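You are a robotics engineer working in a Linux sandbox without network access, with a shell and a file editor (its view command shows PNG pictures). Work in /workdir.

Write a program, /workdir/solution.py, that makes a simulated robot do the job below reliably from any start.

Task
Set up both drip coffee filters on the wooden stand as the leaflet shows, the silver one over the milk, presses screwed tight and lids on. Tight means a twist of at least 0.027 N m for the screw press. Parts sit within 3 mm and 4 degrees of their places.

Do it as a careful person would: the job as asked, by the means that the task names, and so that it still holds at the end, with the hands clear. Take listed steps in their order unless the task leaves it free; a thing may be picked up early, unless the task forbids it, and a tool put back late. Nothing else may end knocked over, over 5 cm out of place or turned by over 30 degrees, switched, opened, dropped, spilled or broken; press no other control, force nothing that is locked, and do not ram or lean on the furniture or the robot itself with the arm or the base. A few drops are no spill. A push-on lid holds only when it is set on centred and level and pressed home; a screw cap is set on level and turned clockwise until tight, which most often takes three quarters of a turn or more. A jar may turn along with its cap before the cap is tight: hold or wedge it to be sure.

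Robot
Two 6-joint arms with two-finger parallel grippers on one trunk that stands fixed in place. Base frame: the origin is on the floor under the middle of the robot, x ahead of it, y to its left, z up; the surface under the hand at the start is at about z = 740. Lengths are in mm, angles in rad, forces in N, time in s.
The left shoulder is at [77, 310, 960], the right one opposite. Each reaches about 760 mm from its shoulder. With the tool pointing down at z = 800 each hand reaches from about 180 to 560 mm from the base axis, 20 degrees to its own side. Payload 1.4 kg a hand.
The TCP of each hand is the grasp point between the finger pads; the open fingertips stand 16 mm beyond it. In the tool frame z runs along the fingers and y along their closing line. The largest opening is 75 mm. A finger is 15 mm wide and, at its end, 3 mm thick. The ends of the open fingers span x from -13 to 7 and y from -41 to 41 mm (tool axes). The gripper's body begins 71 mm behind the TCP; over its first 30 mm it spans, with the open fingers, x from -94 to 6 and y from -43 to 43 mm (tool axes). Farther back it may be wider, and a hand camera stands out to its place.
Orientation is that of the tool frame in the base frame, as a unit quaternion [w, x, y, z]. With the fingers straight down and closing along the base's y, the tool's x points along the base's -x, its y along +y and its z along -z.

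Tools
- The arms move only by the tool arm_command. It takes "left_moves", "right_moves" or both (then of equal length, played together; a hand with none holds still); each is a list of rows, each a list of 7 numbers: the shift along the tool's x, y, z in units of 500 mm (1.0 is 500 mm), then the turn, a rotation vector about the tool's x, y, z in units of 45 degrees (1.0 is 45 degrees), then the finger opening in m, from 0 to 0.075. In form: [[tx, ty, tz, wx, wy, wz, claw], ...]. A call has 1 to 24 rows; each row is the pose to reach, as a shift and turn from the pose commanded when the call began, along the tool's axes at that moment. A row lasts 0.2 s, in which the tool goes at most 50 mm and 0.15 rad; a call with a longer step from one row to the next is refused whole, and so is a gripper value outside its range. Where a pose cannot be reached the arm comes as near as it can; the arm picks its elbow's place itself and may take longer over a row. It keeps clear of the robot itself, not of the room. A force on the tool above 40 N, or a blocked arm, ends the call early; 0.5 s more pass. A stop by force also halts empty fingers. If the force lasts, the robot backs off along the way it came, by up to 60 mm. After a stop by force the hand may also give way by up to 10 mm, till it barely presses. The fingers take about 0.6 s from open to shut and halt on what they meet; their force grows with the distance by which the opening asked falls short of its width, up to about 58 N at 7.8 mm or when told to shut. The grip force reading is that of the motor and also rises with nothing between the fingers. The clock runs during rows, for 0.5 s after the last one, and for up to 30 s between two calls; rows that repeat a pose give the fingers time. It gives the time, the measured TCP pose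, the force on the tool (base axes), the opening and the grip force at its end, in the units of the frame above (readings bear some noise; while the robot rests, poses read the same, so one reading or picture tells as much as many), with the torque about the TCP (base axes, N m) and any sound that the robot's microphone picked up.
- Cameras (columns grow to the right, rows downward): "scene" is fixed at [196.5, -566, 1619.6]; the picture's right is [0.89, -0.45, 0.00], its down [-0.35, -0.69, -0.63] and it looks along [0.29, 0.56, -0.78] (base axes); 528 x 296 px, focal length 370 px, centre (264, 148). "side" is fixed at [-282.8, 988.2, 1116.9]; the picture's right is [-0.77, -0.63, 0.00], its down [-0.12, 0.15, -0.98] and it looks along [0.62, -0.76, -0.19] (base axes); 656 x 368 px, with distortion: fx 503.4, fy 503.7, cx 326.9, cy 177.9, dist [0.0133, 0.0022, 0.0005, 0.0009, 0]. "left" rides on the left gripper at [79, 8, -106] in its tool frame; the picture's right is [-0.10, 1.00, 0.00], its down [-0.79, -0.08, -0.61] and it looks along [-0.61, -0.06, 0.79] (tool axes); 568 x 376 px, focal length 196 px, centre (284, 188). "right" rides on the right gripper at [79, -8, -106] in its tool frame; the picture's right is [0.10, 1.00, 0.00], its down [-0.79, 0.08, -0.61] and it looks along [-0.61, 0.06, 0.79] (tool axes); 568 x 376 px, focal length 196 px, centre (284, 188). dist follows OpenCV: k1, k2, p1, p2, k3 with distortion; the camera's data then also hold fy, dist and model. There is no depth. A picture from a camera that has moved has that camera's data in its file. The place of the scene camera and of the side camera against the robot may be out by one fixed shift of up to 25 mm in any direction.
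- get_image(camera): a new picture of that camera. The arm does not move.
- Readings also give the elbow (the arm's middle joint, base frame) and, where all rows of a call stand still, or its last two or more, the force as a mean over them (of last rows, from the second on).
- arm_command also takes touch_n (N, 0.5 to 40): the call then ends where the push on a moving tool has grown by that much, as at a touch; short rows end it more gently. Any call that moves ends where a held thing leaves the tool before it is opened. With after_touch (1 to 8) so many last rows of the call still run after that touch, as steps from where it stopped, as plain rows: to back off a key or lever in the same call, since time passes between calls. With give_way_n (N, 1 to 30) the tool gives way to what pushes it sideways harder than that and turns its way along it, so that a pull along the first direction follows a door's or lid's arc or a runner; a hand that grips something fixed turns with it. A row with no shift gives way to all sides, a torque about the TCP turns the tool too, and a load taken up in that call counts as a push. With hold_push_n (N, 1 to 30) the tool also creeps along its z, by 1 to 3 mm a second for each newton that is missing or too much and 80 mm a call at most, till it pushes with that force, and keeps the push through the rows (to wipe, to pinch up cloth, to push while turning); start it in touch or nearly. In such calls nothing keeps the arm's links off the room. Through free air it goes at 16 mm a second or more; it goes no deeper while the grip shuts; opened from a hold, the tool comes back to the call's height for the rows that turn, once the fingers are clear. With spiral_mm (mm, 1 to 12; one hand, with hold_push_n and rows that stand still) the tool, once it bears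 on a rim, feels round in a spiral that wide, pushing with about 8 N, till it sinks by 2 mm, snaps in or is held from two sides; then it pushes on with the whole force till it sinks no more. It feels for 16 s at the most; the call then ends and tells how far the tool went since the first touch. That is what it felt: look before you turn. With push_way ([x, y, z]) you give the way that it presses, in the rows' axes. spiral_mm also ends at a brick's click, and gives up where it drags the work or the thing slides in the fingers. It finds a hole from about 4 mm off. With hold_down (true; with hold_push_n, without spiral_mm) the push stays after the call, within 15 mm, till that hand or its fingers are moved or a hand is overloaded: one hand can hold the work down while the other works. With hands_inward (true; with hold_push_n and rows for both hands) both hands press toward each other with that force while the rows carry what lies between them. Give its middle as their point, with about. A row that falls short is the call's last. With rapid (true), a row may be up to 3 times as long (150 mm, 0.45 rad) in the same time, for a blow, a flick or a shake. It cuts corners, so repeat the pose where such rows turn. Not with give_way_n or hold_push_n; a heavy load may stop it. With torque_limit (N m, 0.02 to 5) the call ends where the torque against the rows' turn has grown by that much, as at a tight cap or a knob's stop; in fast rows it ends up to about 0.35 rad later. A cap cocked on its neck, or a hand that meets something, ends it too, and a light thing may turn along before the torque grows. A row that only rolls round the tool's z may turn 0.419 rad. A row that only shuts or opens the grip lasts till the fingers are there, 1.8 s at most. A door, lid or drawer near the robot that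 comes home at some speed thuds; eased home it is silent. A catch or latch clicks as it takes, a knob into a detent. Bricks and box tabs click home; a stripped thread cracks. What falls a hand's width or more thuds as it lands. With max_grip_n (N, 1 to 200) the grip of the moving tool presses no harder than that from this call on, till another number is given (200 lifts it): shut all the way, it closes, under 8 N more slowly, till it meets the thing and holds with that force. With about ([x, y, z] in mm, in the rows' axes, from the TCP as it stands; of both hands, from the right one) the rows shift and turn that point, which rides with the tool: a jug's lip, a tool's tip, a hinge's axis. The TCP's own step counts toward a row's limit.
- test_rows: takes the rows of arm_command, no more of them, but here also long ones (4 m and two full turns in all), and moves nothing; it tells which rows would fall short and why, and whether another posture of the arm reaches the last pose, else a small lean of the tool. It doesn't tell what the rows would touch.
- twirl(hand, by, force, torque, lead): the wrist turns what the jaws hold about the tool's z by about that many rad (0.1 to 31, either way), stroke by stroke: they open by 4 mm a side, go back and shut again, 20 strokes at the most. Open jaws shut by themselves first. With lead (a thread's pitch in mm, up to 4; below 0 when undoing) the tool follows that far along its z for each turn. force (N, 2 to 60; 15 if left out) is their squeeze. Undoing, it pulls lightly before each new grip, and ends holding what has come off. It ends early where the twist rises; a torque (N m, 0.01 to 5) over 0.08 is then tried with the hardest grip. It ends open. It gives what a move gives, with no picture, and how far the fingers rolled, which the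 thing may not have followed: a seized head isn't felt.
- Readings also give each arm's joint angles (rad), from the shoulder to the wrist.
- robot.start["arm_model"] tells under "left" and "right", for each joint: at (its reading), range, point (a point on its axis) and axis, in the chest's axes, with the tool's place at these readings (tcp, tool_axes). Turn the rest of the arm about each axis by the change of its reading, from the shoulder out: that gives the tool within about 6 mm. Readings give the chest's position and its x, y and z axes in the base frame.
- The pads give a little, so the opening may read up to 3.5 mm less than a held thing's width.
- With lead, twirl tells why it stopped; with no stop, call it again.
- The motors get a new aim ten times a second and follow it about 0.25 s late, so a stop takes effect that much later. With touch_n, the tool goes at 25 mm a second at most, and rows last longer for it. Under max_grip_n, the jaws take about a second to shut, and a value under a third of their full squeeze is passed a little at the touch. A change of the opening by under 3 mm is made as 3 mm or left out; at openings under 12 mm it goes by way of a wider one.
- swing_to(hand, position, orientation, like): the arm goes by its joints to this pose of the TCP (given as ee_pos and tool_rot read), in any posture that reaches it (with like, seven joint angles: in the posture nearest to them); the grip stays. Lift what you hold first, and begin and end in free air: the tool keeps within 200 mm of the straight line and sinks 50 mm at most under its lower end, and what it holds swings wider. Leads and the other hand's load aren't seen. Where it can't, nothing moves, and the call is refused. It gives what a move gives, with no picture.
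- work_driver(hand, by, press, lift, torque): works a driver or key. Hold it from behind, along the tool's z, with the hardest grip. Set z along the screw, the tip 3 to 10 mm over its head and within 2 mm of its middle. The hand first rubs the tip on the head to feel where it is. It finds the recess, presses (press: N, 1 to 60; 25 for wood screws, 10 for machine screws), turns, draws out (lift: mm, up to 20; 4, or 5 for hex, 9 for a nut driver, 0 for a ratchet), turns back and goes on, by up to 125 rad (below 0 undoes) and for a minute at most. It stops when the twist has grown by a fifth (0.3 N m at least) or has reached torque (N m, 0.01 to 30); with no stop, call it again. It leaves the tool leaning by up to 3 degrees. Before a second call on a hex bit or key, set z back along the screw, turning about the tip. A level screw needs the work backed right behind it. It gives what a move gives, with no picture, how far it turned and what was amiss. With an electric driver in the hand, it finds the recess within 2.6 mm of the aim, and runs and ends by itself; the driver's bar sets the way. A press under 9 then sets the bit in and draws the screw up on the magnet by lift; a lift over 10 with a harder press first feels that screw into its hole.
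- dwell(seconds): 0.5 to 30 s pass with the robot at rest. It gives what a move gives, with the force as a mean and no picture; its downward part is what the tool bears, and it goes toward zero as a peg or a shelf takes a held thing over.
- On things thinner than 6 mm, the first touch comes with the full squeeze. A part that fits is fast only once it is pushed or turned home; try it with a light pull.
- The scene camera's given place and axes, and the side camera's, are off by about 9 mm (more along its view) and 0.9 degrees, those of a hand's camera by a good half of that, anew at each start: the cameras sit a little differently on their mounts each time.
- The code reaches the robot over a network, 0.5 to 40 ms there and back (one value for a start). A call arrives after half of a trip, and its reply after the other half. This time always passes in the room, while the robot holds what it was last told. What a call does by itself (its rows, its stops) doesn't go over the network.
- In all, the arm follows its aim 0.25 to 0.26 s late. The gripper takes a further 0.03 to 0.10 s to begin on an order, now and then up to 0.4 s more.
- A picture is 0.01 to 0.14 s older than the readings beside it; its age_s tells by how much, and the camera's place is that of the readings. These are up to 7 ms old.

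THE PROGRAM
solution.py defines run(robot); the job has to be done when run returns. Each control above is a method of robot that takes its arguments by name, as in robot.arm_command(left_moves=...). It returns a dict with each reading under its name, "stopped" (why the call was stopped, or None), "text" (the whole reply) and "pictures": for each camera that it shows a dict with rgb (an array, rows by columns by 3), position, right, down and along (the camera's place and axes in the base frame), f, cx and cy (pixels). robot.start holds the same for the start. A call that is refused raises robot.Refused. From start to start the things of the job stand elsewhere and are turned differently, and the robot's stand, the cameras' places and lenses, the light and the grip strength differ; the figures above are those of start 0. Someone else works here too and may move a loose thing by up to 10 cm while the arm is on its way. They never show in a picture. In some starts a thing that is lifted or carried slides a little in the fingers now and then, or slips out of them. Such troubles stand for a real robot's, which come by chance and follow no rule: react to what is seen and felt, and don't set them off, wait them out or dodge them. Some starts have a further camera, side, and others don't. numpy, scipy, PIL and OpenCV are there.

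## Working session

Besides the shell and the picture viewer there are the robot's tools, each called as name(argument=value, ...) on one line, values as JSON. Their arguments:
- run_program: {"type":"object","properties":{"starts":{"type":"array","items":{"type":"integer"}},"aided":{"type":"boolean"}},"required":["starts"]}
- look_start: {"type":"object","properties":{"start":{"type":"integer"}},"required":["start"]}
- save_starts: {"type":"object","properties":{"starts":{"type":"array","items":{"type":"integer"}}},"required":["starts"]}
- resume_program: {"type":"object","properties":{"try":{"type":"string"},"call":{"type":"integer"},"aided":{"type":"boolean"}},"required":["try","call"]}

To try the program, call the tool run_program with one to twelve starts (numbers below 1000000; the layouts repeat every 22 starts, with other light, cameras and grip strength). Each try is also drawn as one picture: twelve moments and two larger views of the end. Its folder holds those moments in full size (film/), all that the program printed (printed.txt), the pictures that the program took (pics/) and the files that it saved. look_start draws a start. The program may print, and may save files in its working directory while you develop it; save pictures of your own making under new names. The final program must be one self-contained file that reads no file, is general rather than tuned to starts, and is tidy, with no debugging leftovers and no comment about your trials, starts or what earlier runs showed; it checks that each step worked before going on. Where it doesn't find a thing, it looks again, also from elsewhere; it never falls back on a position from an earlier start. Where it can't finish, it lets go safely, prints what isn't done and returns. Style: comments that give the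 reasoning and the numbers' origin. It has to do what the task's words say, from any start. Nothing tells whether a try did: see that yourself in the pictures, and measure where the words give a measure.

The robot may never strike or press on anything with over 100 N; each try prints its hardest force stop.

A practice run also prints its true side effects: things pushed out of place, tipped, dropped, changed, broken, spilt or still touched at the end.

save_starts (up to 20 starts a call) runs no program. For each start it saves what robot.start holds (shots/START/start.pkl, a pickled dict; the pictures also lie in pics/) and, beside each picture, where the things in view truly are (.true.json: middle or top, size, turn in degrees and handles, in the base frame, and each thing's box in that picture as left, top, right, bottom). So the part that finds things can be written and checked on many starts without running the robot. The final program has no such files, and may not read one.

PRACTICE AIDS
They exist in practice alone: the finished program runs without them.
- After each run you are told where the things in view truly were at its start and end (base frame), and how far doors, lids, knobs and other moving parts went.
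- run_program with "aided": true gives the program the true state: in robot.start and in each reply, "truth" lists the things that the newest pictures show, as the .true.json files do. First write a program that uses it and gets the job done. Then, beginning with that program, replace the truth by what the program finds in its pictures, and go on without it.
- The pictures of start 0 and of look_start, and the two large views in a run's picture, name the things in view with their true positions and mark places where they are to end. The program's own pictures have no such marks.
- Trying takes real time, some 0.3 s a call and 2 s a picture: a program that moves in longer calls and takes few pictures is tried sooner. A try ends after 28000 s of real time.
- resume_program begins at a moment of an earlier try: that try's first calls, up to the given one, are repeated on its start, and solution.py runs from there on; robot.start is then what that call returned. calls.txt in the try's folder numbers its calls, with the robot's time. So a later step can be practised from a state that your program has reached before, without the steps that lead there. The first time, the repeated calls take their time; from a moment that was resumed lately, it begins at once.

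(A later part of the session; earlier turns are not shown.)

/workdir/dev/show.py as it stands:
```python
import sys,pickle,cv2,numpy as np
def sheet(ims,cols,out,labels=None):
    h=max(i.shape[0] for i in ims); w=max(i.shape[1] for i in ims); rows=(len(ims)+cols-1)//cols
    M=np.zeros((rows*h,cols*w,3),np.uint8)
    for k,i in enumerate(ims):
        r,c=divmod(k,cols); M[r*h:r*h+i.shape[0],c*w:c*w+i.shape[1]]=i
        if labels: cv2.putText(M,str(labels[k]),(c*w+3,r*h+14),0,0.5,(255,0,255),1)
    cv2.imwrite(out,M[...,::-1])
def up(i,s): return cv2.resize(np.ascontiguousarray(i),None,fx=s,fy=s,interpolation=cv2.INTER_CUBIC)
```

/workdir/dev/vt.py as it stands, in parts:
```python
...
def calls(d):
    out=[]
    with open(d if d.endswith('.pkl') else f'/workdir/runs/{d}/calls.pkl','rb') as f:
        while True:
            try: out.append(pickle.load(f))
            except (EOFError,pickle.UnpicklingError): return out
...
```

```bash
cd /workdir && cat src/f_planning.py && sed -n 1,260p src/g_job.py
```

```text
PAD = np.array([2.5, 0.0, 11.0])
CRUISE = BOARD + GLASS.height + 10
SINK = 5.0
TILTS = range(10, 76, 5)


def planned_hold(shape, tilt):
    """A hold is the part's foot and its axis in the tool frame. This one has the pads on the axis at grip height."""
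    axis = facing(0, tilt)[2]
    return PAD - axis * shape.grip_height, axis


def upright(axis):
    """A held part's own axes in the tool frame: ahead, along the jaws' closing line, and up its axis."""
    across = unit([0, 1, 0] - axis[1] * axis)
    return np.array([np.cross(across, axis), across, axis]).T


def stance(hold, position, axis, yaw):
    """The tool's pose that has a part held so at this position and along this axis, the hand headed along yaw."""
    tool = leaning(axis) @ rot(UP * np.radians(yaw)) @ upright(hold[1]).T
    return position - tool @ hold[0], tool


def raised(pose, height):
    return pose[0] + UP * height, pose[1]


def backed(pose, distance):
    """Drawn back halfway between straight up and along the fingers, which lifts the low camera as it goes."""
    return pose[0] + unit(UP - pose[1][:, 2]) * distance, pose[1]


def part_balls(shape, hold):
    foot, axis = hold
    radius = max(wall[0] for wall in shape.walls)
    ring = arc(radius, 0, 0, 2 * np.pi, 12)[:, :3] @ leaning(axis).T
    return np.hstack([foot + np.vstack([ring, np.zeros(3)]), np.zeros((13, 1))])


def clearances(poses, balls, obstacles, floor=BOARD):
    """For each pose, how near these balls of the hand come to the obstacles and, all but the fingers, to the floor."""
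    points = np.array([position + balls[:, :3] @ tool.T for position, tool in poses])
    nearest = np.where(balls[:, 3] > 0, points[..., 2] - floor, np.inf)
    for obstacle in obstacles:
        nearest = np.minimum(nearest, obstacle.distance(points))
    return (nearest - balls[:, 3]).min(1)


def strain(arm, poses, balls, obstacles, floor=BOARD):
    """What speaks against working through these poses: 0 is easy, 10 tight, infinity out of the question."""
    joints = [arm.solve(pose) for pose in poses]
    if any(q is None for q in joints):
        return np.inf
    room = clearances(poses, balls, obstacles, floor).min()
    if room < 0:
        return np.inf
    return max(16 - room, 0) ** 2 / 10 + 25 * max(1.2 - joints[0][2], 0)


def best_heading(arm, shape, hold, position, axis, obstacles, hover):
    """The strain and the yaw of the easiest way to have the part there, come down to it by hover mm, and draw back."""
    balls, options = hand_balls(shape.opening), []
    for aside in range(-80, 81, 10):
        yaw = arm.bearing(position) + aside
        pose = stance(hold, position, axis, yaw)
        poses = [pose, raised(pose, hover), backed(pose, 35), backed(pose, 75)]
        tilt = np.degrees(np.arccos(-pose[1][2, 2]))
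        liking = abs(aside) / 30 + abs(tilt - 28) / 15 + max(tilt - 50, 0) / 5
        options.append((strain(arm, poses, balls, obstacles, min(BOARD, position[2])) + liking, yaw))
    return min(options)


def route(arm, goal, obstacles):
    """The stops of the lowest way to the goal, up, across and down, that keeps 25 mm clear once it is under way."""
    start, balls = arm.pose, hand_balls(max(arm.opening, arm.read("grip_width")))
    if arm.held:
        balls = np.vstack([balls, part_balls(arm.held.shape, arm.hold) + [0, 0, 0, 12]])

    def lifted(pose, height):
        """The pose raised to that height, and drawn in toward the shoulder as far as the arm needs for that."""
        inward = unit((arm.chain.points[0] - pose[0]) * [1, 1, 0])
        options = [(pose[0] + UP * (height - pose[0][2]) + inward * way, pose[1]) for way in range(0, 161, 8)]
        return pose if height <= pose[0][2] else next((high for high in options if arm.solve(high) is not None), options[0])

    def along(stops):
        return [start] + [pose for a, b in zip(stops, stops[1:])
                          for pose in between(a, b, np.linspace(0, 1, int(gap(a, b) / 15) + 2)[1:])]

    def reachable(poses):
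        return all(arm.solve(pose, margin=0.02) is not None for pose in poses)

    lowest = CRUISE - min((balls[:, :3] @ tool[2] - balls[:, 3]).min() for _, tool in (start, goal))
    options = []
    for height in np.arange(lowest, 1081, 20):
        ends = [lifted(start, height), lifted(goal, height)]
        stops = [start, *ends, goal]
        if reachable(ends) and not reachable(along(ends)[1:]):
            # Where the straight line runs into a joint's end, go across by the joints.
            stops[1:3] = [arm.forward(q)[:2] for q in np.linspace(*(arm.inverse(*end) for end in ends), 6)]
        poses = along(stops)
        if reachable(poses[1:]):
            room, points = clearances(poses, balls, obstacles, TABLE), np.array([pose[0] for pose in poses])
            wanted = np.minimum(room[0] + 0.4 * norm(points - start[0]), room[-1] + 0.4 * norm(points - goal[0]))
            shortfall = (np.minimum(wanted, 25) - room).max()
            options.append((shortfall + (height - lowest) / 30, [b for a, b in zip(stops, stops[1:]) if gap(a, b) > 1]))
            if shortfall <= 1:
                break
    if not options:
        raise Trouble(f"the {arm.name} arm has no way to {goal[0].round()}")
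    note("route", round(min(option[0] for option in options)), len(options))
    return min(options, key=lambda option: option[0])[1] or [goal]


def about(pose, point, angle):
    """The pose swung by this many degrees round the vertical through the point."""
    turn = rot(UP * np.radians(angle))
    return point + turn @ (pose[0] - point), turn @ pose[1]


def swung(start, end):
    """The degrees round the vertical from one pose to the other."""
    return np.degrees(rotvec(end[1] @ start[1].T)[2])


def widest_stroke(arm, tilt, position, obstacles):
    """The degrees through which the hand can turn a press at this position in one go, and the yaw to begin at."""
    yaws = arm.bearing(position) + np.arange(90, -91, -5)
    poses = [stance(planned_hold(PRESS, tilt), position, UP, yaw) for yaw in yaws]
    rooms = clearances([raised(pose, -SINK) for pose in poses], hand_balls(PRESS.opening), obstacles)
    best, run = (0, 0.0), []
    for yaw, pose, room in zip(yaws, poses, rooms):
        q = arm.solve(pose)
        fits = room > 10 and q is not None and q[2] > 0.65 and arm.solve(backed(pose, 45)) is not None
        run = run + [yaw] if fits else []
        best = max(best, (run[0] - yaw, run[0])) if run else best
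    return best


SURVEY = np.array([(400, 330, 960, 0, 25), (380, 530, 950, 0, 22), (440, 420, 920, -25, 25), (500, 320, 920, 0, 35),
                   (430, 330, 910, 5, 10), (440, 170, 920, 30, 25), (470, 200, 920, -5, 35), (390, 140, 910, -50, 15),
                   (470, 70, 920, -10, 42), (400, 170, 940, -75, 25)])
SURVEY_SHIFTS = [(0, 0, 0, 0, 0), (-110, 20, 0, 0, -10), (-30, 40, 30, -10, -5)]
LEVELS = (GLASS, SAUCER, CHAMBER, PRESS, LID)
SQUEEZE = 22.0
AIMS = np.array([(-0.6, 0), (-2, 0), (1.2, 0), (-0.6, 1.2), (-0.6, -1.2), (3, 0), (-3.5, 0)])
PUSH = 10.0
TWIST = 0.045
SUNK = 2.0
HOLD = np.array([1.5, 1, 3, 0.01, 0.08, 0])
MOST_TURNS = 12
MOST_STEPS = 40
MOST_SETBACKS = 8


class Lost(Trouble):
    """A thing isn't where it was last seen."""


class Job:
    def __init__(self, robot):
        self.robot = robot
        self.arms = [Arm(robot, name) for name in ("left", "right")]
        self.stand, self.clutter = None, []
        self.parts = [Part(f"{colour} filter's {shape.name}", shape) for shape in LEVELS for colour in ("silver", "red")]
        for index, part in enumerate(self.parts):
            part.side = 1 - 2 * (index % 2)
            if part.shape is not GLASS:
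                part.below = self.parts[index - (4 if part.shape is LID else 2)]

    def things(self, but=None):
        return [thing for thing in (self.stand, *self.parts) if thing and thing is not but]

    def obstacles(self, part=None, at=None):
        """All that the hand must keep off, which the part in work and the stack that stands at this place are not."""
        return self.clutter + [thing for thing in self.things(part) if at is None or thing is self.stand
                               or norm((thing.position - at)[:2]) > 30]

    def stack(self, side):
        return [part for part in self.parts if part.seated and part.side == side]

    def seat(self, part):
        recess = self.stand.recess(part.side)
        if part.below is None:
            return recess
        under = part.below.position
        aside = (recess - under) * [1, 1, 0]
        return under + aside * min(0.5, 0.5 / (norm(aside) + 1e-6)) + UP * part.shape.rise

    def look_round(self, shift):
        """Pictures of the table by both hands, from above all that stands on it."""
        lowest, views = max(part.position[2] + part.shape.height for part in self.parts) + 50, []
        self.park()
        for arm in self.arms:
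            own, arm.opening = [], OPEN
            for x, y, z, yaw, tilt in SURVEY + shift:
                pose = np.array([x, y * arm.side, max(z, lowest)]), facing(yaw * arm.side, tilt)
                if arm.solve(pose) is not None:
                    arm.move(pose)
                    own.append(arm.look())
            arm.move(arm.rest)
            if not arm.mount_shift.any():
                own.insert(0, View(arm, self.robot.start["pictures"][arm.name], OPEN))
                fit_camera_mount(own)
            views += own
        return views

    def find_stand(self, views, hands):
        """Make sure of the stand, or else search for it. What stands on it is taken to have gone along."""
        if self.stand:
            self.stand.loosen([4, 4, 0, 0, 0, 0.02])
            fit(views, [self.stand], (4, 3, 2), self.parts, also=views)
            note("stand", round(self.stand.agreement, 2))
            if self.stand.agreement > 0.55:
                return True
        stand = calibrate(views, hands)
        if stand is None:
            return False
        # Side 1 is the left one, or once work has begun, the one that was.
        if stand.turn[:, 0] @ (self.stand.turn[:, 0] if self.stand else [0, 1, 0]) < 0:
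            stand.put(stand.position, rot(UP * np.pi) @ stand.turn, [20, 20, 0, 0, 0, 0.1])
        self.stand, self.clutter = stand, find_trug(views)
        for part in self.parts:
            if part.seated:
                part.put(self.seat(part), np.eye(3), np.zeros(6))
        return True

    def survey(self):
        """Find the stand, see what stands on it, and find all other parts. The first time, calibrate the arms too."""
        hands, shifts = [] if self.stand else self.arms, list(SURVEY_SHIFTS)

        def look_for(name):
            if not shifts:
                raise Trouble(f"the {name} wasn't found")
            return self.look_round(shifts.pop(0))

        views = look_for("stand")
        while not self.find_stand(views, hands):
            views += look_for("stand")
        placed = self.inspect_stacks()
        loose = [part for part in self.parts if part not in placed]
        # The recesses look like parts, so the stand is blanked out at first, and searched only if something is missing.
        missing = find_parts(views, loose, self.stand, [self.stand, *placed], self.clutter)
        while missing:
            views += look_for(missing[0].name)
            known = [part for part in self.parts if part not in missing]
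            missing = find_parts(views, missing, self.stand, known, self.clutter)
        for part in loose:
            if part.lean < 5 and abs(part.position[2] - BOARD) < 4:
                part.put([*part.position[:2], BOARD], np.eye(3), [5, 5, 0.5, 0.002, 0.002, 0])
        fit(views, [self.stand, *loose], (3, 2), placed, also=hands + views)
        note("surveyed", self)

    def park(self, but=None):
        for arm in self.arms:
            if arm is not but and not arm.parked:
                arm.trim = np.zeros(6)
                arm.move(*route(arm, arm.rest, self.obstacles(arm.held)), speed=32)

    def travel(self, arm, goal, opening=None):
        self.park(but=arm)
        arm.trim = np.zeros(6)
        stops = route(arm, goal, self.obstacles(arm.held))
        arm.opening = arm.opening if opening is None else opening
        arm.move(*stops, speed=22 if arm.held else 32)

    def plan(self, part):
        """The arm and the tilt to take the part with."""
        seat, shape, options = self.seat(part), part.shape, []
        for arm in self.arms:
            for tilt in TILTS:
                hold = planned_hold(shape, tilt)
                take = best_heading(arm, shape, hold, part.position, part.axis, self.obstacles(part, part.position), 20)
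                give = best_heading(arm, shape, hold, seat, UP, self.obstacles(part, seat), shape.entry + 15)
                options.append((take[0], 1.5 * give[0], arm, tilt, take[1]))
        direct = min(options, key=lambda option: option[0] + option[1])
        take, give = (min(options, key=lambda option: option[k]) for k in (0, 1))
        note("plan", part.name, [(round(o[0], 1), round(o[1], 1), o[2].name, o[3]) for o in (direct, take, give)])
        if not np.isfinite(take[0] + give[1]):
            raise Trouble(f"the {part.name} is out of reach")
        if direct[0] + direct[1] <= take[0] + give[1] + 8:
            return (*direct[2:], None)
        for cost, _, arm, tilt, yaw in sorted(options, key=lambda option: option[0]):
            spot = self.free_spot(part, [(arm, planned_hold(shape, tilt)), (give[2], planned_hold(shape, give[3]))])
            if spot is not None and np.isfinite(cost):
                return arm, tilt, yaw, spot
        raise Trouble(f"there is no room to set the {part.name} down")

    def free_spot(self, part, holds):
        """A place on the bare table in front of the boards where each of these arms can have the part, held so."""
        spots, options = grid(np.arange(290, 361, 35), np.arange(-240, 241, 40), [TABLE]), []
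        for obstacle in self.obstacles(part):
            spots = spots[obstacle.distance(spots + 10 * UP) > 55]
        for spot in spots:
            cost = sum(best_heading(arm, part.shape, hold, spot, UP, self.obstacles(part), 20)[0] for arm, hold in holds)
            options.append((cost + norm(spot - part.position) / 200, tuple(spot)))
        cost, spot = min(options, default=(np.inf, None))
        note("spot", round(cost, 1), spot)
        return np.array(spot) if np.isfinite(cost) else None

    def sight(self, arm, part, views, prior):
        """Look at a part that the hand is coming up to, and trim the arm's readings to match."""
        view, others = arm.look(), self.things(part)
        views.append(view)
        view.error = Unknown(2 * view.error.spread)
        view.error.value += arm.trim
        view.update()
        register(view, [part], others, [view])
        last = part.position, part.turn
        part.put(*prior, [2, 2, 1.5, 0.03, 0.03, 0])
        part.start_at(*last)
        fit(views, [part], (3, 2, 2), others, also=views)
        arm.trim = view.error.value + view.q - arm.q
        fit([view], [part], (2,), others, still=True)
        note("sight", arm, part)
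        if part.agreement < (0.45 if len(views) == 1 else 0.35):
            raise Lost(f"the {part.name} isn't where it was")

    def pick(self, arm, part, tilt, yaw):
        shape, views, prior = part.shape, [], (part.position, part.turn)
        hold, aside = planned_hold(shape, tilt), np.zeros(3)

        def grasp(shift=0):
            return stance(hold, part.position + shift, part.axis, yaw)

        self.travel(arm, backed(grasp(), 75), shape.opening)
        self.sight(arm, part, views, prior)
        arm.move(backed(grasp(), 22), speed=15)
        self.sight(arm, part, views, prior)
        for _ in range(5):
            arm.move(grasp(aside), speed=8)
            self.sight(arm, part, views, prior)
            miss = arm.pose[0] - grasp()[0]
            note("grasp miss", miss)
            if abs(miss @ part.axis) < shape.leeway[1] and norm(np.cross(miss, part.axis)) < shape.leeway[0]:
                break
            aside = np.clip(aside - 0.6 * miss, -4, 4)
            arm.move(backed(grasp(), 8), speed=8)
        else:
            raise Trouble(f"the fingers didn't come to the {part.name}")
        position, tool = arm.pose
        arm.grip(0, max_grip_n=SQUEEZE)
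        note("width", arm.read("grip_width"), arm.read("gripper_force"))
        if not arm.grips(shape):
            raise Trouble(f"the {part.name} isn't between the pads")
        arm.held = part
        arm.hold = arm.grasp = ((part.position - position) @ tool) * [1, 0, 1], part.axis @ tool
        arm.move(raised(arm.pose, 20), speed=8, lift=shape.weight)
        self.measure_hold(arm, arm.look())

    def measure_hold(self, arm, view):
        part, (foot, axis) = arm.held, arm.hold
        if not arm.grips(part.shape):
            raise Trouble(f"the {part.name} has left the hand")
        others, finds = [part.below] if part.below and part.below.seated else [], []

        def in_view(foot, axis):
            return view.position + view.tool @ foot, view.tool @ upright(axis)

        # The part may have slid or swung between the pads, so the search widens till it fits well.
        for search in ("as it was", "slid", "swung"):
            prior = in_view(*arm.grasp)
            part.put(*prior, HOLD * (3 if finds else 1), prior[1], part.shape.grip_height)
            part.start_at(*in_view(foot, axis))
            if search == "slid":
                register(view, [part], others, [part], span=18)
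            if search == "swung":
                moves = grid(np.arange(-0.6, 0.61, 0.05), np.arange(-6, 30, 2), np.arange(-8, 9, 2))
                feet, axes = np.array([(PAD + turn @ (foot - PAD - axis * slide) + [ahead, 0, 0], turn @ axis)
                                       for swing, slide, ahead in moves for turn in [rot([0, swing, 0])]]).swapaxes(0, 1)
                best = likeness([view], part.shape, view.position + feet @ view.tool.T, axes @ view.tool.T, 1.2).argmax()
                part.start_at(*in_view(feet[best], axes[best]))
            fit([view], [part], (4, 3, 2, 2) if search == "as it was" else (3, 2, 2), others)
            finds.append((part.agreement - 0.03 * len(finds), part.position, part.turn))
            if part.agreement > 0.72:
                break
        part.agreement, position, turn = max(finds, key=lambda find: find[0])
        part.put(position, turn, np.zeros(6))
        note("hold", arm, part)
        if part.agreement < 0.4:
            raise Trouble(f"the {part.name} isn't to be seen in the hand")
        arm.hold = (part.position - view.position) @ view.tool, part.axis @ view.tool
        arm.grasp = arm.grasp if position is finds[0][1] else arm.hold
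        view.others = [copy.copy(part)]

    def sight_stack(self, arm, view, side, extra=()):
        """Fit what stands on this side of the stand, and trim the arm's readings to match."""
        stack = [part for part in self.stack(side) if part.shape is not PRESS]
        view.error = Unknown(2 * view.error.spread)
        view.error.value += arm.trim
        view.update()
        self.stand.loosen(np.zeros(6))
        for part in stack:
            part.loosen([1, 1, 0, 0, 0, 0])
        seen = [self.stand, *stack, *extra]
        others = [thing for thing in self.things(arm.held) if thing not in seen]
        register(view, seen, others, [view])
```

```bash
cd /workdir && sed -n 260,560p src/g_job.py; cat dev/hook.py dev/e2.py dev/ed.py dev/lg.sh
```

```text
        register(view, seen, others, [view])
        if len(stack) > 1 and not extra:
            # Each part has 1.5 mm of play in the one below, and the top one's adds up.
            stack[-1].loosen([2.5, 2.5, 0, 0, 0, 0])
            register(view, stack[-1:], others + seen[:-1], stack[-1:], span=7)
        fit([view], seen, (3, 2, 2), others, also=[view])
        arm.trim = view.error.value + view.q - arm.q
        if (stack or [self.stand])[-1].agreement < 0.4:
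            raise Lost(f"the {(stack or [self.stand])[-1].name} isn't where it was")
        return seen

    def sight_seat(self, arm):
        """Look at the held part and the stack under it. Gives the way from the part's foot to its seat."""
        part, view = arm.held, arm.look()
        self.measure_hold(arm, view)
        seen = self.sight_stack(arm, view, part.side)
        part.put(view.position + view.tool @ arm.hold[0], leaning(view.tool @ arm.hold[1]), np.zeros(6))
        note("seat", arm, part, self.seat(part) - part.position, seen)
        return self.seat(part) - part.position

    def place(self, arm):
        part, shape = arm.held, arm.held.shape
        deep = shape.entry - 8 if shape is PRESS else 0
        cost, yaw = best_heading(arm, shape, arm.hold, self.seat(part), UP, self.obstacles(part, self.seat(part)),
                                 shape.entry + 15)
        if not np.isfinite(cost):
            raise Trouble(f"held as it is, the {part.name} can't be brought to its seat")

        def over(height, aim=0):
            return stance(arm.hold, self.seat(part) + aim + UP * height, UP, yaw)

        self.travel(arm, over(shape.entry + 26))
        self.sight_seat(arm)
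        for aim in AIMS @ rot(UP * np.radians(yaw))[:, :2].T:
            arm.move(over(shape.entry + 4, aim), speed=6)
            way = self.sight_seat(arm) + aim
            for _ in range(6):
                if 1.0 < norm(way[:2]) < 5:
                    arm.nudge(part.position, way)
                    way = self.sight_seat(arm) + aim
            if norm(way[:2]) < 1.6:
                position, tool = goal = raised(arm.pose, way[2] + deep - 2.5)
                arm.move(goal, speed=4, free=False)
                felt = (arm.pose[0] - position + (arm.pose[1] - tool) @ arm.hold[0])[2] - 2.5
                way = self.sight_seat(arm)
                note("felt", round(felt, 1))
                if max(felt, -way[2] - deep) < min(shape.entry, 8) / 2 + 0.3:
                    if deep:
                        arm.move(over(-1), speed=5, free=False)
                    return
            arm.move(raised(arm.pose, shape.entry + 10 + way[2]), speed=6)
        raise Trouble(f"the {part.name} didn't go into its seat")

    def let_go(self, arm):
        arm.lift = 0.0
        arm.grip(arm.held.shape.opening)
        arm.held = None
        arm.move(backed(arm.pose, 15), backed(arm.pose, 70), speed=12)

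    def set_down(self, arm, spot):
        part = arm.held
        yaw = best_heading(arm, part.shape, arm.hold, spot, UP, self.obstacles(part), 20)[1]
        self.travel(arm, stance(arm.hold, spot + 25 * UP, UP, yaw))
        self.measure_hold(arm, arm.look())
        arm.move(stance(arm.hold, spot - 3 * UP, UP, yaw), speed=6, free=False)
        part.put(spot, np.eye(3), np.zeros(6))
        self.let_go(arm)

    def sits_right(self, arm, part):
        """Look at a part on its seat. Tells whether it is home; raises Lost if it isn't there at all."""
        view = arm.look()
        part.put(self.seat(part), np.eye(3), [2, 2, 3, 0.08, 0.08, 0])
        seen = self.sight_stack(arm, view, part.side, [part])
        way = self.seat(part) - part.position
        note("seated", arm, part, way, seen)
        # A press stands loose and askew till it is screwed, and then sinks.
        rise, lean = (7, 9) if part.shape is PRESS else (3, 3.5)
        if part.agreement > part.shape.sure + 0.17 and abs(way[2]) < rise and norm(way[:2]) < 3.5 and part.lean < lean:
            part.put([*part.position[:2], self.seat(part)[2]], np.eye(3), np.zeros(6))
            return True
        if part.agreement < 0.55:
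            settle_on([view], part, *poses_round(part.shape, self.seat(part) + UP * part.shape.entry / 2), [])
            note("askew", arm, part, self.seat(part) - part.position, [part])
        if part.agreement < 0.55:
            raise Lost(f"the {part.name} isn't on its seat")
        return False

    def inspect(self, part):
        """Look at a part's seat from up to three sides. Tells whether the part is there, be it home or askew."""
        seat, obstacles, looks = self.seat(part), self.obstacles(), []
        for arm, tilt, aside in itertools.product(self.arms, (15, 30, 45), (-30, 0, 30)):
            pose = backed(stance(planned_hold(part.shape, tilt), seat, UP, arm.bearing(seat) + aside), 75)
            cost = strain(arm, [pose], hand_balls(OPEN), obstacles) + abs(tilt - 25) / 10 + abs(aside) / 100
            looks.append((cost + arm.parked, arm, pose))
        there = part.seated = False
        for cost, arm, pose in sorted(looks, key=lambda look: look[0])[:3]:
            if np.isfinite(cost) and not part.seated:
                self.travel(arm, pose, OPEN)
                try:
                    part.seated, there = self.sits_right(arm, part), True
                    found = part.position, part.turn
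                except Lost:
                    part.put(seat, np.eye(3), np.zeros(6))
        if there:
            part.put(*found, np.zeros(6))
        return there

    def inspect_stacks(self):
        """Go down each stack to the first part that is there. Gives all parts on the stand, home or askew."""
        tops = []
        for side in (1, -1):
            parts = [part for part in self.parts[::-1] if part.side == side and part.may_be_seated and not part.tight]
            tops.append(next(filter(self.inspect, parts), None))
        return [part for part in self.parts if part.seated or part in tops]

    def set_in(self, part):
        """Bring a part to its seat, or if no hand can do that in one go, to a spot from which one can."""
        arm, tilt, yaw, spot = self.plan(part)
        part.may_be_seated = norm((part.position - self.seat(part))[:2]) < 30
        self.pick(arm, part, tilt, yaw)
        part.may_be_seated, part.tight = spot is None, False
        if spot is not None:
            return self.set_down(arm, spot)
        self.place(arm)
        self.let_go(arm)
        with contextlib.suppress(Lost):
            part.seated = self.sits_right(arm, part)
        if not part.seated and not (self.inspect(part) and part.seated):
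            raise Trouble(f"the {part.name} doesn't sit right")

    def sight_press(self, arm, press):
        """Look at the press in its chamber. Gives how far it has sunk since the start of its thread."""
        height = press.position[2]
        press.put([*press.below.position[:2], height], np.eye(3), [0, 0, 1.5, 0, 0, 0])
        view = arm.look()
        seen = self.sight_stack(arm, view, press.side)
        press.put([*press.below.position[:2], height], np.eye(3), [0.3, 0.3, 1.5, 0, 0, 0])
        fit([view], [press], (3, 2, 2), [press.below])
        note("press", arm, press, seen)
        if press.agreement < 0.45:
            raise Lost(f"the {press.name} isn't to be seen in its chamber")
        return self.seat(press)[2] - press.position[2]

    def stroke(self, arm, press, angle, push):
        """Grip the knob, bear down on it and turn it. Tells whether the twist rose as at a tight thread."""
        arm.grip(0, max_grip_n=SQUEEZE)
        start, firm = arm.pose, False
        if arm.grips(PRESS):
            arm.follow([start] * 3, lift=-push, free=False)
            try:
                arm.follow([about(start, press.position, -angle * share) for share in eased(int(angle / 7) + 3)],
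                           free=False, torque_limit=TWIST)
            except Stopped as stop:
                if "torque" not in str(stop):
                    raise
                firm = True
            note("stroke", arm, press, firm)
            # After a stop the hand gives way upward by some mm and takes the chamber along, so set that down again.
            ease = about(start, press.position, swung(start, arm.pose)) if firm else arm.pose
            arm.follow([ease] * 2, lift=0.0, free=False)
        arm.grip(PRESS.opening)
        return firm

    def centre(self, arm, press):
        """Shift the chamber back over the recess by the tight press's knob, since turning drives it aside."""
        recess, aim = self.stand.recess(press.side), np.zeros(3)
        for attempt in range(4):
            self.sight_press(arm, press)
            off = (press.position - recess) * [1, 1, 0]
            note("centre", arm, press, off)
            if norm(off) < 1.2:
                return
            aim -= 0.5 * off * (attempt > 0)
            knob = (press.position + UP * PRESS.grip_height - arm.pose[0]) @ arm.pose[1] * [1, 0, 1]
            arm.grip(0, max_grip_n=SQUEEZE)
            height = arm.pose[0][2]
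            arm.move(raised(arm.pose, 3), speed=4, free=False)
            for _ in range(3):
                point = arm.pose[0] + arm.pose[1] @ knob
                if norm((recess + aim - point)[:2]) > 0.7:
                    arm.nudge(point, recess + aim - point)
            note("lifted", round(arm.pose[0][2] - height, 1), recess + aim - arm.pose[0] - arm.pose[1] @ knob)
            arm.move(raised(arm.pose, height - arm.pose[0][2]), speed=4, free=False)
            arm.grip(PRESS.opening)

    def screw(self, press):
        obstacles = self.obstacles(press, press.position)
        options = [(*widest_stroke(arm, tilt, press.position, obstacles), tilt, arm)
                   for arm in self.arms for tilt in range(10, 51, 5)]
        angle, yaw, tilt, arm = max(options, key=lambda option: min(option[0], 150) / (1 + (option[2] / 42) ** 4))
        angle, yaw = min(angle, 150), yaw - angle / 2
        note("screw", angle, yaw, tilt, arm.name)
        if angle < 25:
            raise Trouble(f"there is no room to turn the {press.name}")

        def grasp(aside=0.0):
            return stance(planned_hold(PRESS, tilt), press.position, UP, yaw + aside)

        self.travel(arm, backed(grasp(), 40), PRESS.opening)
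        self.sight_press(arm, press)
        arm.move(backed(grasp(), 15), speed=10)
        self.sight_press(arm, press)
        arm.move(grasp(), speed=6)
        stops, turns_made, depths = 0, 0.0, []
        for _ in range(int(MOST_TURNS * 360 / angle)):
            # A short swing back would end at an unsure height, so after a stop the stroke goes on from where it is.
            left = swung(grasp(), arm.pose) + angle / 2
            if not stops or left < max(30, 0.4 * angle):
                arm.follow([grasp(left - angle / 2 + (angle - left) * share) for share in eased(int((angle - left) / 7) + 3)])
                left = angle
            depths.append(self.sight_press(arm, press))
            note("knob miss", (arm.pose[0] - grasp(left - angle / 2)[0]) @ rot(UP * np.radians(yaw + left - angle / 2)))
            stops = stops + 1 if self.stroke(arm, press, left, PUSH if turns_made < 8 else 1.4 * PUSH) else 0
            turns_made += 0 if stops else left / 360
            press.tight = stops >= 2 and (max(depths[-3:]) > SUNK or turns_made > 3)
            if press.tight:
                self.centre(arm, press)
                break
        arm.move(backed(arm.pose, 15), backed(arm.pose, 40), speed=10)
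        self.sight_press(arm, press)
        note("centre", arm, press, (press.position - self.stand.recess(press.side)) * [1, 1, 0])
        arm.move(backed(grasp(), 40), speed=25)
        if not press.tight:
            raise Trouble(f"the {press.name} doesn't get tight")

    def free_hand(self, arm):
        """Set down what the hand still holds, or open it, and draw it clear."""
        part = arm.held
        if part and arm.grips(part.shape):
            arm.move(raised(arm.pose, part.shape.entry + 10), speed=8, lift=part.shape.weight)
            spot = self.free_spot(part, [(arm, arm.hold)])
            if spot is None:
                raise Trouble(f"there is no room to set the {part.name} down")
            self.set_down(arm, spot)
            part.may_be_seated = False
            return
        arm.held, arm.lift = None, 0.0
        if arm.opening == 0:
            arm.grip(min(arm.read("grip_width") + 10, OPEN))
        if clearances([arm.pose], hand_balls(arm.opening), self.obstacles())[0] < 25:
            ways = [pose for pose in (backed(arm.pose, 50), backed(arm.pose, 20)) if arm.solve(pose, 0.02) is not None]
            arm.move(*ways[:1] or [arm.pose], speed=12)

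    def to_do(self):
        """The parts that aren't done, in the leaflet's order. Of each pair the far one goes first, while it is free."""
        undone = [part for part in self.parts if not part.seated or part.shape is PRESS and not part.tight]
        far = 1 if self.stand is None or self.stand.turn[0, 0] > 0 else -1
        return sorted(undone, key=lambda part: (LEVELS.index(part.shape), part.side != far))

    def work(self):
        """Take the next step till none is left. After a setback, free the hands and look at everything anew."""
        sure, setbacks = False, 0
        for _ in range(MOST_STEPS):
            try:
                if not sure:
                    for arm in self.arms:
                        self.free_hand(arm)
                    self.survey()
                    sure = True
                if not self.to_do():
                    self.inspect_stacks()
                    if self.to_do():
                        raise Trouble("a stack isn't as it was left")
                    return
                part = self.to_do()[0]
                (self.screw if part.seated else self.set_in)(part)
            except (Trouble, self.robot.Refused) as trouble:
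                print(f"Setback: {trouble}.")
                note("SETBACK", trouble)
                sure, setbacks = False, setbacks + 1
                if setbacks > MOST_SETBACKS:
                    return

    def retire(self):
        for arm in self.arms:
            for _ in range(3):
                try:
                    self.free_hand(arm)
                    self.park(but=next(other for other in self.arms if other is not arm))
                    break
                except (Trouble, self.robot.Refused) as trouble:
                    print(f"While clearing the hands: {trouble}.")


def run(robot):
    job = Job(robot)
    job.work()
    job.retire()
    for part in job.to_do():
        print(f"Not done: the {part.name} isn't {'tight' if part.seated else 'in its place'}.")
    if not job.to_do():
        print("Both filters are set up.")


# ---- dev hook
import pickle, time, traceback
np.set_printoptions(precision=1, suppress=True, linewidth=200, legacy='1.25')
class Recorder:
    def __init__(s, robot):
        s._r = robot; s.start = robot.start; s.Refused = robot.Refused; s.f = open('calls.pkl', 'wb'); s.n = 0; s.truth = {}; s.t = 0; s.all = []
        pickle.dump(('start', {}, robot.start), s.f); s.note(robot.start)
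    def note(s, r):
        s.t = r.get('time_s', s.t); s.seen = [t for t in r.get('truth', []) if 'size' in t]
        s.truth.update({(t['name'], 'press' in t['name'] and t['centre'][1] > 0): t for t in s.seen}); s.all = list(s.truth.values())
    def __getattr__(s, name):
        def call(**kw):
            r = getattr(s._r, name)(**kw); s.n += 1
            pickle.dump((name, kw, {k: v for k, v in r.items() if k != 'text' or r.get('stopped')}), s.f); s.f.flush(); s.note(r)
            return r
        return call

LOGF = open('log.txt', 'w'); G = {}; DATA = []
KEY = {'glass': ('glass of', 'tumbler'), 'saucer': ('silver filter saucer', 'red filter saucer'), 'chamber': ('silver filter chamber', 'red filter chamber'), 'press': ('screw press',) * 2, 'lid': ('silver filter lid', 'red filter lid')}
def true_of(part, seen=None):
    seen = G['r'].seen if seen is None else seen
    if isinstance(part, Stand): c = [t for t in seen if 'stand' in t['name']]
    else: c = [t for t in seen if KEY[part.shape.name][part.side < 0] in t['name']]
    t = min(c, key=lambda t: norm(np.array(t['centre']) - part.position), default=None)
    return None if t is None or norm(np.array(t['centre']) - part.position) > 150 else t
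def middle(part): return part.position + part.axis * part.shape.height / 2
def to_true(p): return G['turn'] @ (p - G['mine']) + G['true'] if 'turn' in G else p
def err(part):
    t = true_of(part)
    return '?' if t is None else '%s t%d/%d' % (to_true(middle(part)) - t['centre'], part.lean, t['tilt'])
def note(kind, *a):
    r = G['r']; o = a
    if kind == 'surveyed':
        J = G['job'] = a[0]; t = true_of(J.stand, r.all)
        if t:
            d = (t['yaw'] - np.degrees(np.arctan2(J.stand.turn[1, 0], J.stand.turn[0, 0])) + 90) % 180 - 90
            G.update(turn=rot(UP * np.radians(d)), mine=J.stand.position, true=np.array([*t['centre'][:2], TABLE])); r.seen = r.all
        o = [err(p) for p in J.parts] + [np.degrees(h.error.value[3:6]) for h in J.arms] + [h.mount_shift for h in J.arms] + [(b.position, b.half) for b in J.clutter[:1]]
    if kind == 'sight': o = 'a%.2f' % a[1].agreement, err(a[1]), 'trim', a[0].trim * 1e3
    if kind == 'hold':
        foot, ax = a[0].hold; o = 'a%.2f' % a[1].agreement, 'pad(ahead,side,h)', (PAD - foot) @ stance(a[0].hold, np.zeros(3), UP, 0)[1].T, 'tilt %.1f %.1f' % (np.degrees(np.arctan2(-ax[0], -ax[2])), np.degrees(ax[1])), err(a[1])
    if kind in ('seat', 'seated', 'askew'):
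        arm, part, way, seen = a; J = G['job']; t = true_of(part); u = true_of(part.below or J.stand); Y = rot(UP * np.arctan2(arm.pose[1][0, 1] * -1, arm.pose[1][1, 1]))
        mine = part.position - (part.below.position if part.below else J.stand.recess(part.side)); tw = None
        if t and u:
            c = np.array(u['centre'], float)
            if part.below is None:
                d = rot(UP * np.radians(u['yaw']))[:, 0] * 60; c = min(c + d, c - d, key=lambda p: norm(p[:2] - t['centre'][:2]))
            tw = (np.array(t['centre']) - c) * [1, 1, 0] @ Y + UP * (t['foot_top_z'][0] - J.seat(part)[2])
        o = 'rel', mine * [1, 1, 0] @ Y - UP * way[2], 'true', tw, 't%.1f/%s' % (part.lean, t and t['tilt']), 'a', ' '.join('%.2f' % s.agreement for s in seen), 'trim', arm.trim * 1e3, 'F', arm.read('contact_force')
        DATA.append(dict(kind=kind, n=r.n, shape=part.shape.name, side=part.side, arm=arm.name, mine=mine @ Y, way=way @ Y, true=tw, tilt=np.degrees(np.arccos(-arm.pose[1][2, 2]))))
    if kind in ('press', 'stroke'):
        arm, press = a[:2]; J = G['job']; t = true_of(press); u = true_of(press.below); o = []
        if kind == 'press':
            o = ['a%.2f/%.2f' % (press.agreement, press.below.agreement), 'sunk %.1f' % (J.seat(press)[2] - press.position[2])]
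            if t and u: o += ['true %.0f' % (u['centre'][2] + 11.5 - t['centre'][2]), 'rel', (t['yaw'] - u['yaw']) % 360, 'ch', u['yaw'], u['centre'], u['tilt']]
        else: o = [a[2], 'Tz', arm.read('wrist_torque')[2], 'F', arm.read('contact_force'), 'w', arm.read('grip_width')]
    if kind == 'centre':
        arm, press, off = a; J = G['job']; t = true_of(press.below); u = true_of(J.stand, r.all); tw = None
        if t:
            c = np.array(u['centre'], float); d = rot(UP * np.radians(u['yaw']))[:, 0] * 60; tw = (t['centre'] - min(c + d, c - d, key=lambda p: norm(p[:2] - t['centre'][:2])))[:2], t['centre'][2], t['tilt']
        o = off[:2], 'true', tw
    print('%d %.0fs %s' % (r.n, r.t, kind), *o, file=LOGF, flush=True)
def begin(robot):
    G['r'] = robot = Recorder(robot); return robot
def finish():
    pickle.dump(DATA, open('data.pkl', 'wb'))
SNAP = open('snaps.pkl', 'wb')
def dump_state(J):
    th = lambda t: dict(position=t.position, turn=t.turn, **{k: getattr(t, k) for k in ('seated', 'tight', 'may_be_seated', 'half', 'top') if hasattr(t, k)})
    return dict(stand=th(J.stand), parts=[th(p) for p in J.parts], clutter=[th(c) for c in J.clutter], gauge={k: G[k] for k in ('turn', 'mine', 'true') if k in G},
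                arms=[dict(value=a.error.value.copy(), held=a.held and J.parts.index(a.held), **{k: copy.deepcopy(getattr(a, k)) for k in ('mount_shift', 'play', 'trim', 'hold', 'droop', 'opening')}) for a in J.arms])
def snapped(name):
    old = getattr(Job, name)
    def new(J, arm, *a, **k):
        if name != 'sight' or not a[1]:
            _dump((name, G['r'].n + 1, J.arms.index(arm), J.parts.index(a[0]) if a else None, dump_state(J)), SNAP); SNAP.flush()
        return old(J, arm, *a, **k)
    setattr(Job, name, new)
_dump = pickle.dump
for _n in ('sight', 'sight_seat', 'sits_right', 'sight_press'): snapped(_n)
_run=run
def run(robot):
    robot=begin(robot); t0=time.process_time()
    try: _run(robot)
    except Exception as e:
        note('FAIL',traceback.format_exc()); print(repr(e))
    note('END cpu',round(time.process_time()-t0)); finish()
def sub(f,a,b):
    f='/workdir/src/'+f; s=open(f).read(); assert s.count(a)==1,(f,a,s.count(a)); open(f,'w').write(s.replace(a,b))
def between(f,a,b,new):
    """replace from the start of a up to (not including) b; b=None: to the end"""
    f='/workdir/src/'+f; s=open(f).read(); assert s.count(a)==1,(f,a,s.count(a)); i=s.index(a); j=len(s) if b is None else s.index(b,i+1); open(f,'w').write(s[:i]+new+s[j:])
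#!/bin/bash
# lg.sh run_start from [to]  : compact log
awk -v a=${2:-0} -v b=${3:-9999} '$1+0>=a && $1+0<=b' /workdir/runs/$1/log.txt | grep -v " route [01] \| width \| pool " | sed -e 's/ trim \[[^]]*\]//' -e 's/pad(ahead,side,h) //' -e 's/\[ */[/g; s/ *\]/]/g; s/  */ /g' -e "s/filter's //g" | cut -c1-${W:-130}
```

```bash
cd /workdir && ls runs | tail -12; ls runs/026_start40; cat dev/ends.py; python dev/ends.py 025; python dev/ends.py 026; ls shots | head -30 | tr '\n' ' '
```

```text
025_start30
025_start31
026_start32
026_start33
026_start34
026_start35
026_start36
026_start37
026_start38
026_start39
026_start40
026_start43
calls.pkl
calls.txt
data.pkl
film
film.png
log.txt
pics
printed.txt
snaps.pkl
solution.py
"""final true offsets of the stacks from the recess axes"""
import numpy as np,glob,os,sys
sys.path.insert(0,'/workdir/dev'); import vt
np.set_printoptions(precision=1,suppress=True,linewidth=200)
K=[('glass of','silver filter saucer','silver filter chamber','screw press','silver filter lid'),('tumbler','red filter saucer','red filter chamber','screw press','red filter lid')]
for d in sorted(sum([glob.glob(f'/workdir/runs/{p}*') for p in sys.argv[1:]],[])):
    C=vt.calls(os.path.basename(d)); T={}
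    for n,kw,r in C:
        for t in r.get('truth',[]):
            if 'size' in t: T.setdefault(t['name'],[]).append(t)
    st=[v[-1] for k,v in T.items() if 'stand' in k][0]; c=np.array(st['centre'][:2]); u=np.array([np.cos(np.radians(st['yaw'])),np.sin(np.radians(st['yaw']))]); u*=np.sign(u[1])
    for side,keys in zip((1,-1),K):
        R=c+60*side*u; o=[]
        for k in keys:
            L=[t for n,v in T.items() if k in n for t in v if np.linalg.norm(t['centre'][:2]-R)<25]
            o.append(np.array(L[-1]['centre'][:2])-R if L else np.array([np.nan]*2))
        print(d[-11:],side,*o,'max %.1f'%max(np.linalg.norm(x) for x in o))
025_start22 1 [ 1.3 -0.4] [ 2.3 -1.4] [ 3.3 -2.4] [ 3.3 -2.4] [ 4.3 -3.4] max 5.4
025_start22 -1 [-0.3 -0.6] [0.7 0.4] [0.7 0.4] [0.7 0.4] [0.7 0.4] max 0.8
025_start23 1 [ 0.6 -1.1] [ 0.6 -2.1] [ 1.6 -2.1] [ 1.6 -2.1] [ 2.6 -3.1] max 4.1
025_start23 -1 [ 1.4 -0.9] [ 2.4 -2.9] [ 3.4 -3.9] [ 3.4 -3.9] [ 3.4 -2.9] max 5.1
025_start24 1 [-0.9 -0.2] [-1.9 -1.2] [-2.9 -2.2] [-2.9 -2.2] [-1.9 -2.2] max 3.6
025_start24 -1 [-1.1 -0.8] [-1.1  0.2] [-1.1  0.2] [-1.1  0.2] [-0.1  1.2] max 1.4
025_start25 1 [ 1.5 -0.5] [ 1.5 -1.5] [ 2.5 -2.5] [ 2.5 -2.5] [ 3.5 -3.5] max 5.0
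025_start25 -1 [-0.5 -1.5] [ 1.5 -1.5] [ 2.5 -2.5] [ 2.5 -2.5] [ 2.5 -1.5] max 3.5
025_start26 1 [0.4 0.3] [1.4 1.3] [nan nan] [nan nan] [nan nan] max 1.9
025_start26 -1 [-1.4 -0.3] [nan nan] [nan nan] [nan nan] [nan nan] max 1.5
025_start27 1 [0.6 0.7] [ 1.6 -0.3] [ 3.6 -0.3] [ 3.6 -0.3] [2.6 0.7] max 3.6
025_start27 -1 [0.4 1.3] [1.4 2.3] [0.4 2.3] [0.4 2.3] [1.4 3.3] max 3.5
025_start28 1 [1. 0.] [ 2. -2.] [ 3. -2.] [ 3. -2.] [ 5. -2.] max 5.3
025_start28 -1 [-1. -0.] [-2. -1.] [-2. -2.] [-2. -2.] [-1. -2.] max 2.8
025_start29 1 [1.  1.5] [0.  1.5] [-1.   1.5] [-1.   1.5] [-1.   1.5] max 1.8
025_start29 -1 [ 1.  -0.5] [1.  0.5] [2.  1.5] [2.  1.5] [1.  2.5] max 2.7
025_start30 1 [nan nan] [nan nan] [nan nan] [nan nan] [nan nan] max nan
025_start30 -1 [nan nan] [nan nan] [nan nan] [nan nan] [nan nan] max nan
025_start31 1 [ 1.7 -1.5] [-0.3 -0.5] [-1.3 -0.5] [-1.3 -0.5] [-0.3 -0.5] max 2.2
025_start31 -1 [-0.7 -0.5] [-1.7 -0.5] [-0.7 -0.5] [-0.7 -0.5] [0.3 0.5] max 1.8
026_start32 1 [-0.4 -0.9] [-0.4 -1.9] [-1.4 -2.9] [-1.4 -2.9] [-0.4 -2.9] max 3.2
026_start32 -1 [ 0.4 -0.1] [1.4 0.9] [2.4 0.9] [2.4 0.9] [2.4 1.9] max 3.1
026_start33 1 [0.4 0.5] [ 0.4 -0.5] [-0.6 -1.5] [-0.6 -1.5] [ 0.4 -2.5] max 2.5
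026_start33 -1 [ 0.6 -1.5] [-0.4 -0.5] [-0.4  0.5] [-0.4  0.5] [0.6 1.5] max 1.6
026_start34 1 [ 1.8 -0.4] [nan nan] [nan nan] [nan nan] [nan nan] max 1.9
026_start34 -1 [-0.8 -0.6] [nan nan] [nan nan] [nan nan] [nan nan] max 1.0
026_start35 1 [ 0.1 -1.4] [ 1.1 -2.4] [ 2.1 -3.4] [ 2.1 -3.4] [ 2.1 -4.4] max 4.9
026_start35 -1 [-0.1  0.4] [-2.1  0.4] [-3.1  0.4] [-3.1  0.4] [-3.1  1.4] max 3.4
026_start36 1 [1.5 0.5] [ 0.5 -0.5] [-0.5  0.5] [-0.5  0.5] [ 0.5 -0.5] max 1.6
026_start36 -1 [-1.5 -0.5] [-2.5 -1.5] [-3.5 -1.5] [-3.5 -1.5] [-4.5 -1.5] max 4.8
026_start37 1 [1.5 1. ] [3.5 1. ] [4.5 1. ] [4.5 1. ] [ 3.5 -0. ] max 4.6
026_start37 -1 [0.5 0. ] [2.5 0. ] [3.5 0. ] [3.5 0. ] [4.5 1. ] max 4.6
026_start38 1 [-2.  -0.5] [-2.   0.5] [-0.  -2.5] [-13.   -5.5] [nan nan] max 14.2
026_start38 -1 [-18.  -14.5] [2.  0.5] [-8.  -2.5] [-10.   -3.5] [nan nan] max 23.1
026_start39 1 [0.  0.5] [ 1.  -0.5] [ 2.  -0.5] [ 2.  -0.5] [ 2.  -0.5] max 2.1
026_start39 -1 [-1.   0.5] [-0.   1.5] [-0.   1.5] [-0.   1.5] [1.  2.5] max 2.7
026_start40 1 [1. 0.] [ 1. -1.] [ 1. -2.] [ 1. -2.] [ 0. -2.] max 2.2
026_start40 -1 [ 1. -0.] [ 0. -0.] [-1. -0.] [-1. -0.] [-1.  1.] max 1.4
026_start43 1 [nan nan] [nan nan] [nan nan] [nan nan] [nan nan] max nan
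026_start43 -1 [nan nan] [nan nan] [nan nan] [nan nan] [nan nan] max nan
0 1 10 11 12 13 14 15 16 17 18 19 2 20 21 22 23 24 25 26 27 28 29 3 30 31 32 33 34 35 
```

View /workdir/start0/pics/000_scene.png

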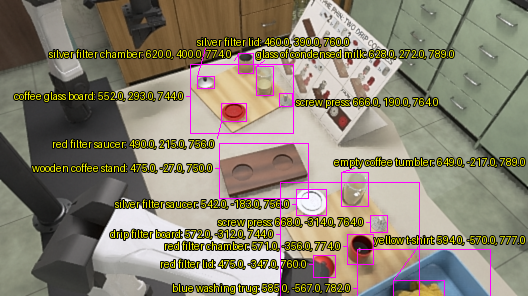

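```bash
cd /workdir && head -5 runs/026_start34/calls.txt | cut -c1-200; grep -i -c "short\|reach" runs/026_start3*/calls.txt; cat dev/t29.py; cat dev/vt.py | head -40; python - <<'E'
import sys; sys.path.insert(0,'dev'); import vt
C=vt.calls('026_start34'); print([k for k in C[30][2].keys()]); print(C[0][2]['arm_model']['left']['range'])
E
```

```text
1 1.6 s arm_command
2 3.7 s arm_command
3 3.7 s get_image
4 6.2 s arm_command
5 6.3 s get_image
runs/026_start32/calls.txt:0
runs/026_start33/calls.txt:0
runs/026_start34/calls.txt:0
runs/026_start35/calls.txt:0
runs/026_start36/calls.txt:0
runs/026_start37/calls.txt:0
runs/026_start38/calls.txt:0
runs/026_start39/calls.txt:0
"""integrate the rows; report where the readings stray from the integrated command"""
import sys,numpy as np,glob,os; sys.path.insert(0,'/workdir/dev'); import vt
from vt import *
def trace(d):
    C=vt.calls(d); ch={h:Chain(C[0][2],h) for h in('left','right')}
    Q=lambda r,h:np.array(r[h+'_joint angles'])[JOINTS]
    cmd={h:ch[h].forward(Q(C[0][2],h))[:2] for h in ch}
    for i,(n,kw,r) in enumerate(C):
        if n!='arm_command': continue
        h='left' if 'left_moves' in kw else 'right'; p,R=cmd[h]; rows=np.array(kw[h+'_moves'])
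        P=[(p+R@w[:3]*500,R@rot(w[3:6]*np.pi/4)) for w in rows]; cmd[h]=P[-1]
        if r['stopped']: cmd[h]=ch[h].forward(Q(r,h))[:2]
        q=ch[h].inverse(*cmd[h])
        yield i,h,P,(q-Q(r,h))*1e3 if q is not None else np.full(6,999.),ch[h],r
if __name__=='__main__':
  for d in sorted(sum([glob.glob(f'/workdir/runs/{p}*') for p in sys.argv[1:]],[])):
    last={'left':np.zeros(6),'right':np.zeros(6)}; k=0
    for i,h,P,e,c,r in trace(os.path.basename(d)):
        if abs(r[h+'_contact_force'][2])<4:
            if abs(e).max()>32 and abs(last[h]).max()<=32 and k<4:
                k+=1; Q=[c.inverse(*p) for p in P]; Q=np.array([q for q in Q if q is not None])
                print(d[-11:],i,h,len(P),e.round(),'margin',np.minimum(Q-c.low,c.high-Q).min(0).round(2),'step',np.abs(np.diff(Q,axis=0)).max(initial=0).round(2),'minq2',Q[:,2].min().round(2))
            last[h]=e
import sys,pickle,time,glob; sys.path.insert(0,'/workdir/dev')
exec(''.join(open(f).read() for f in sorted(glob.glob('/workdir/src/[a-y]_*.py'))))
from show import *; from truth import truth
np.set_printoptions(precision=1,suppress=True,linewidth=190)
def start(s): return pickle.load(open(f'/workdir/shots/{s}/start.pkl','rb'))
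SH={'glass of':GLASS,'tumbler':GLASS,'saucer':SAUCER,'chamber':CHAMBER,'screw press':PRESS,'filter lid':LID}
def true_things(T):
    out=[]
    for t in T:
        if 'stand' in t['name']: out.insert(0,Stand(t['centre'][:2],np.radians(t['yaw'])))
        for k,sh in SH.items():
            if k in t['name'] and t['tilt']<2: out.append(Part(t['name'],sh,[*t['centre'][:2],t['foot_top_z'][0]]))
    return out
def overlay(v,things,s=2,col=(0,255,0),others=None,mask=False):
    im=up(v.image.clip(0,255).astype(np.uint8),s)
    if mask: im[up(v.free,s)==0,2]=160
    for t in things:
        P,T=t.edges(v.eye,3.5*norm(v.eye-t.position)/v.focal); px,n,_=v.normals(P,T); k=v.shows(px)
        for o in (others or things): k&=~o.hides(v.eye,P)
        for u in px[k]: cv2.circle(im,tuple(((u*s-.5)*16).astype(int).tolist()),9,col,-1,cv2.LINE_AA,4)
    return im
def crop(im,v,X,r,s=2,size=400):
    u=(v.project(np.array(X,float))[0]*s).astype(int); r=int(r*s); im=np.pad(im,((r,r),(r,r),(0,0))); u=u.clip(0,np.array(im.shape[1::-1])-2*r)
    return cv2.resize(im[u[1]:u[1]+2*r,u[0]:u[0]+2*r],(size,size),interpolation=cv2.INTER_AREA if 2*r>size else cv2.INTER_LINEAR)
def resid(V,things,acc,maxd=400,reach=2):
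    for v in V:
        for t in things:
            if norm(v.eye-t.position)>maxd: continue
            loc,tg,n,w=match(v,t,things,reach)
            if not len(loc): continue
            P=t.position+loc@t.turn.T; miss,wr=v.misfit(P,tg,n); g=wr[:,:3]@t.turn; e=(v.eye-t.position)@t.turn
            for l,m,gg,ww in zip(loc,miss,g,w):
                if t.name=='stand':
                    c=np.array([np.sign(l[0])*60,0]); r=norm(l[:2]-c)
                    if abs(r-RECESS_RADIUS)<.1: o=unit(l[:2]-c); key=('stand','recess',0)
                    else: ax=int(abs(abs(l[1])-STAND_HALF[1])<.01); o=np.eye(2)[ax]*np.sign(l[ax]); key=('stand','xy'[ax],round(l[2]))
                    key+=('near' if o@(e[:2]-l[:2])>0 else 'far',)
                else:
                    r=round(float(norm(l[:2])),1); o=unit(l[:2]); z=round(float(l[2]),1); sh=t.shape
                    nm=t.name.replace('filter ','')[:12]
['stopped', 'taken', 'truth', 'pictures']
[[-2.58309, 3.01942], [-1.53589, 2.05949], [0.0, 0.0], [0.03491, 3.05433], [-1.53589, 1.53589], [0.03491, 3.10669], [-2.05949, 2.05949]]
```

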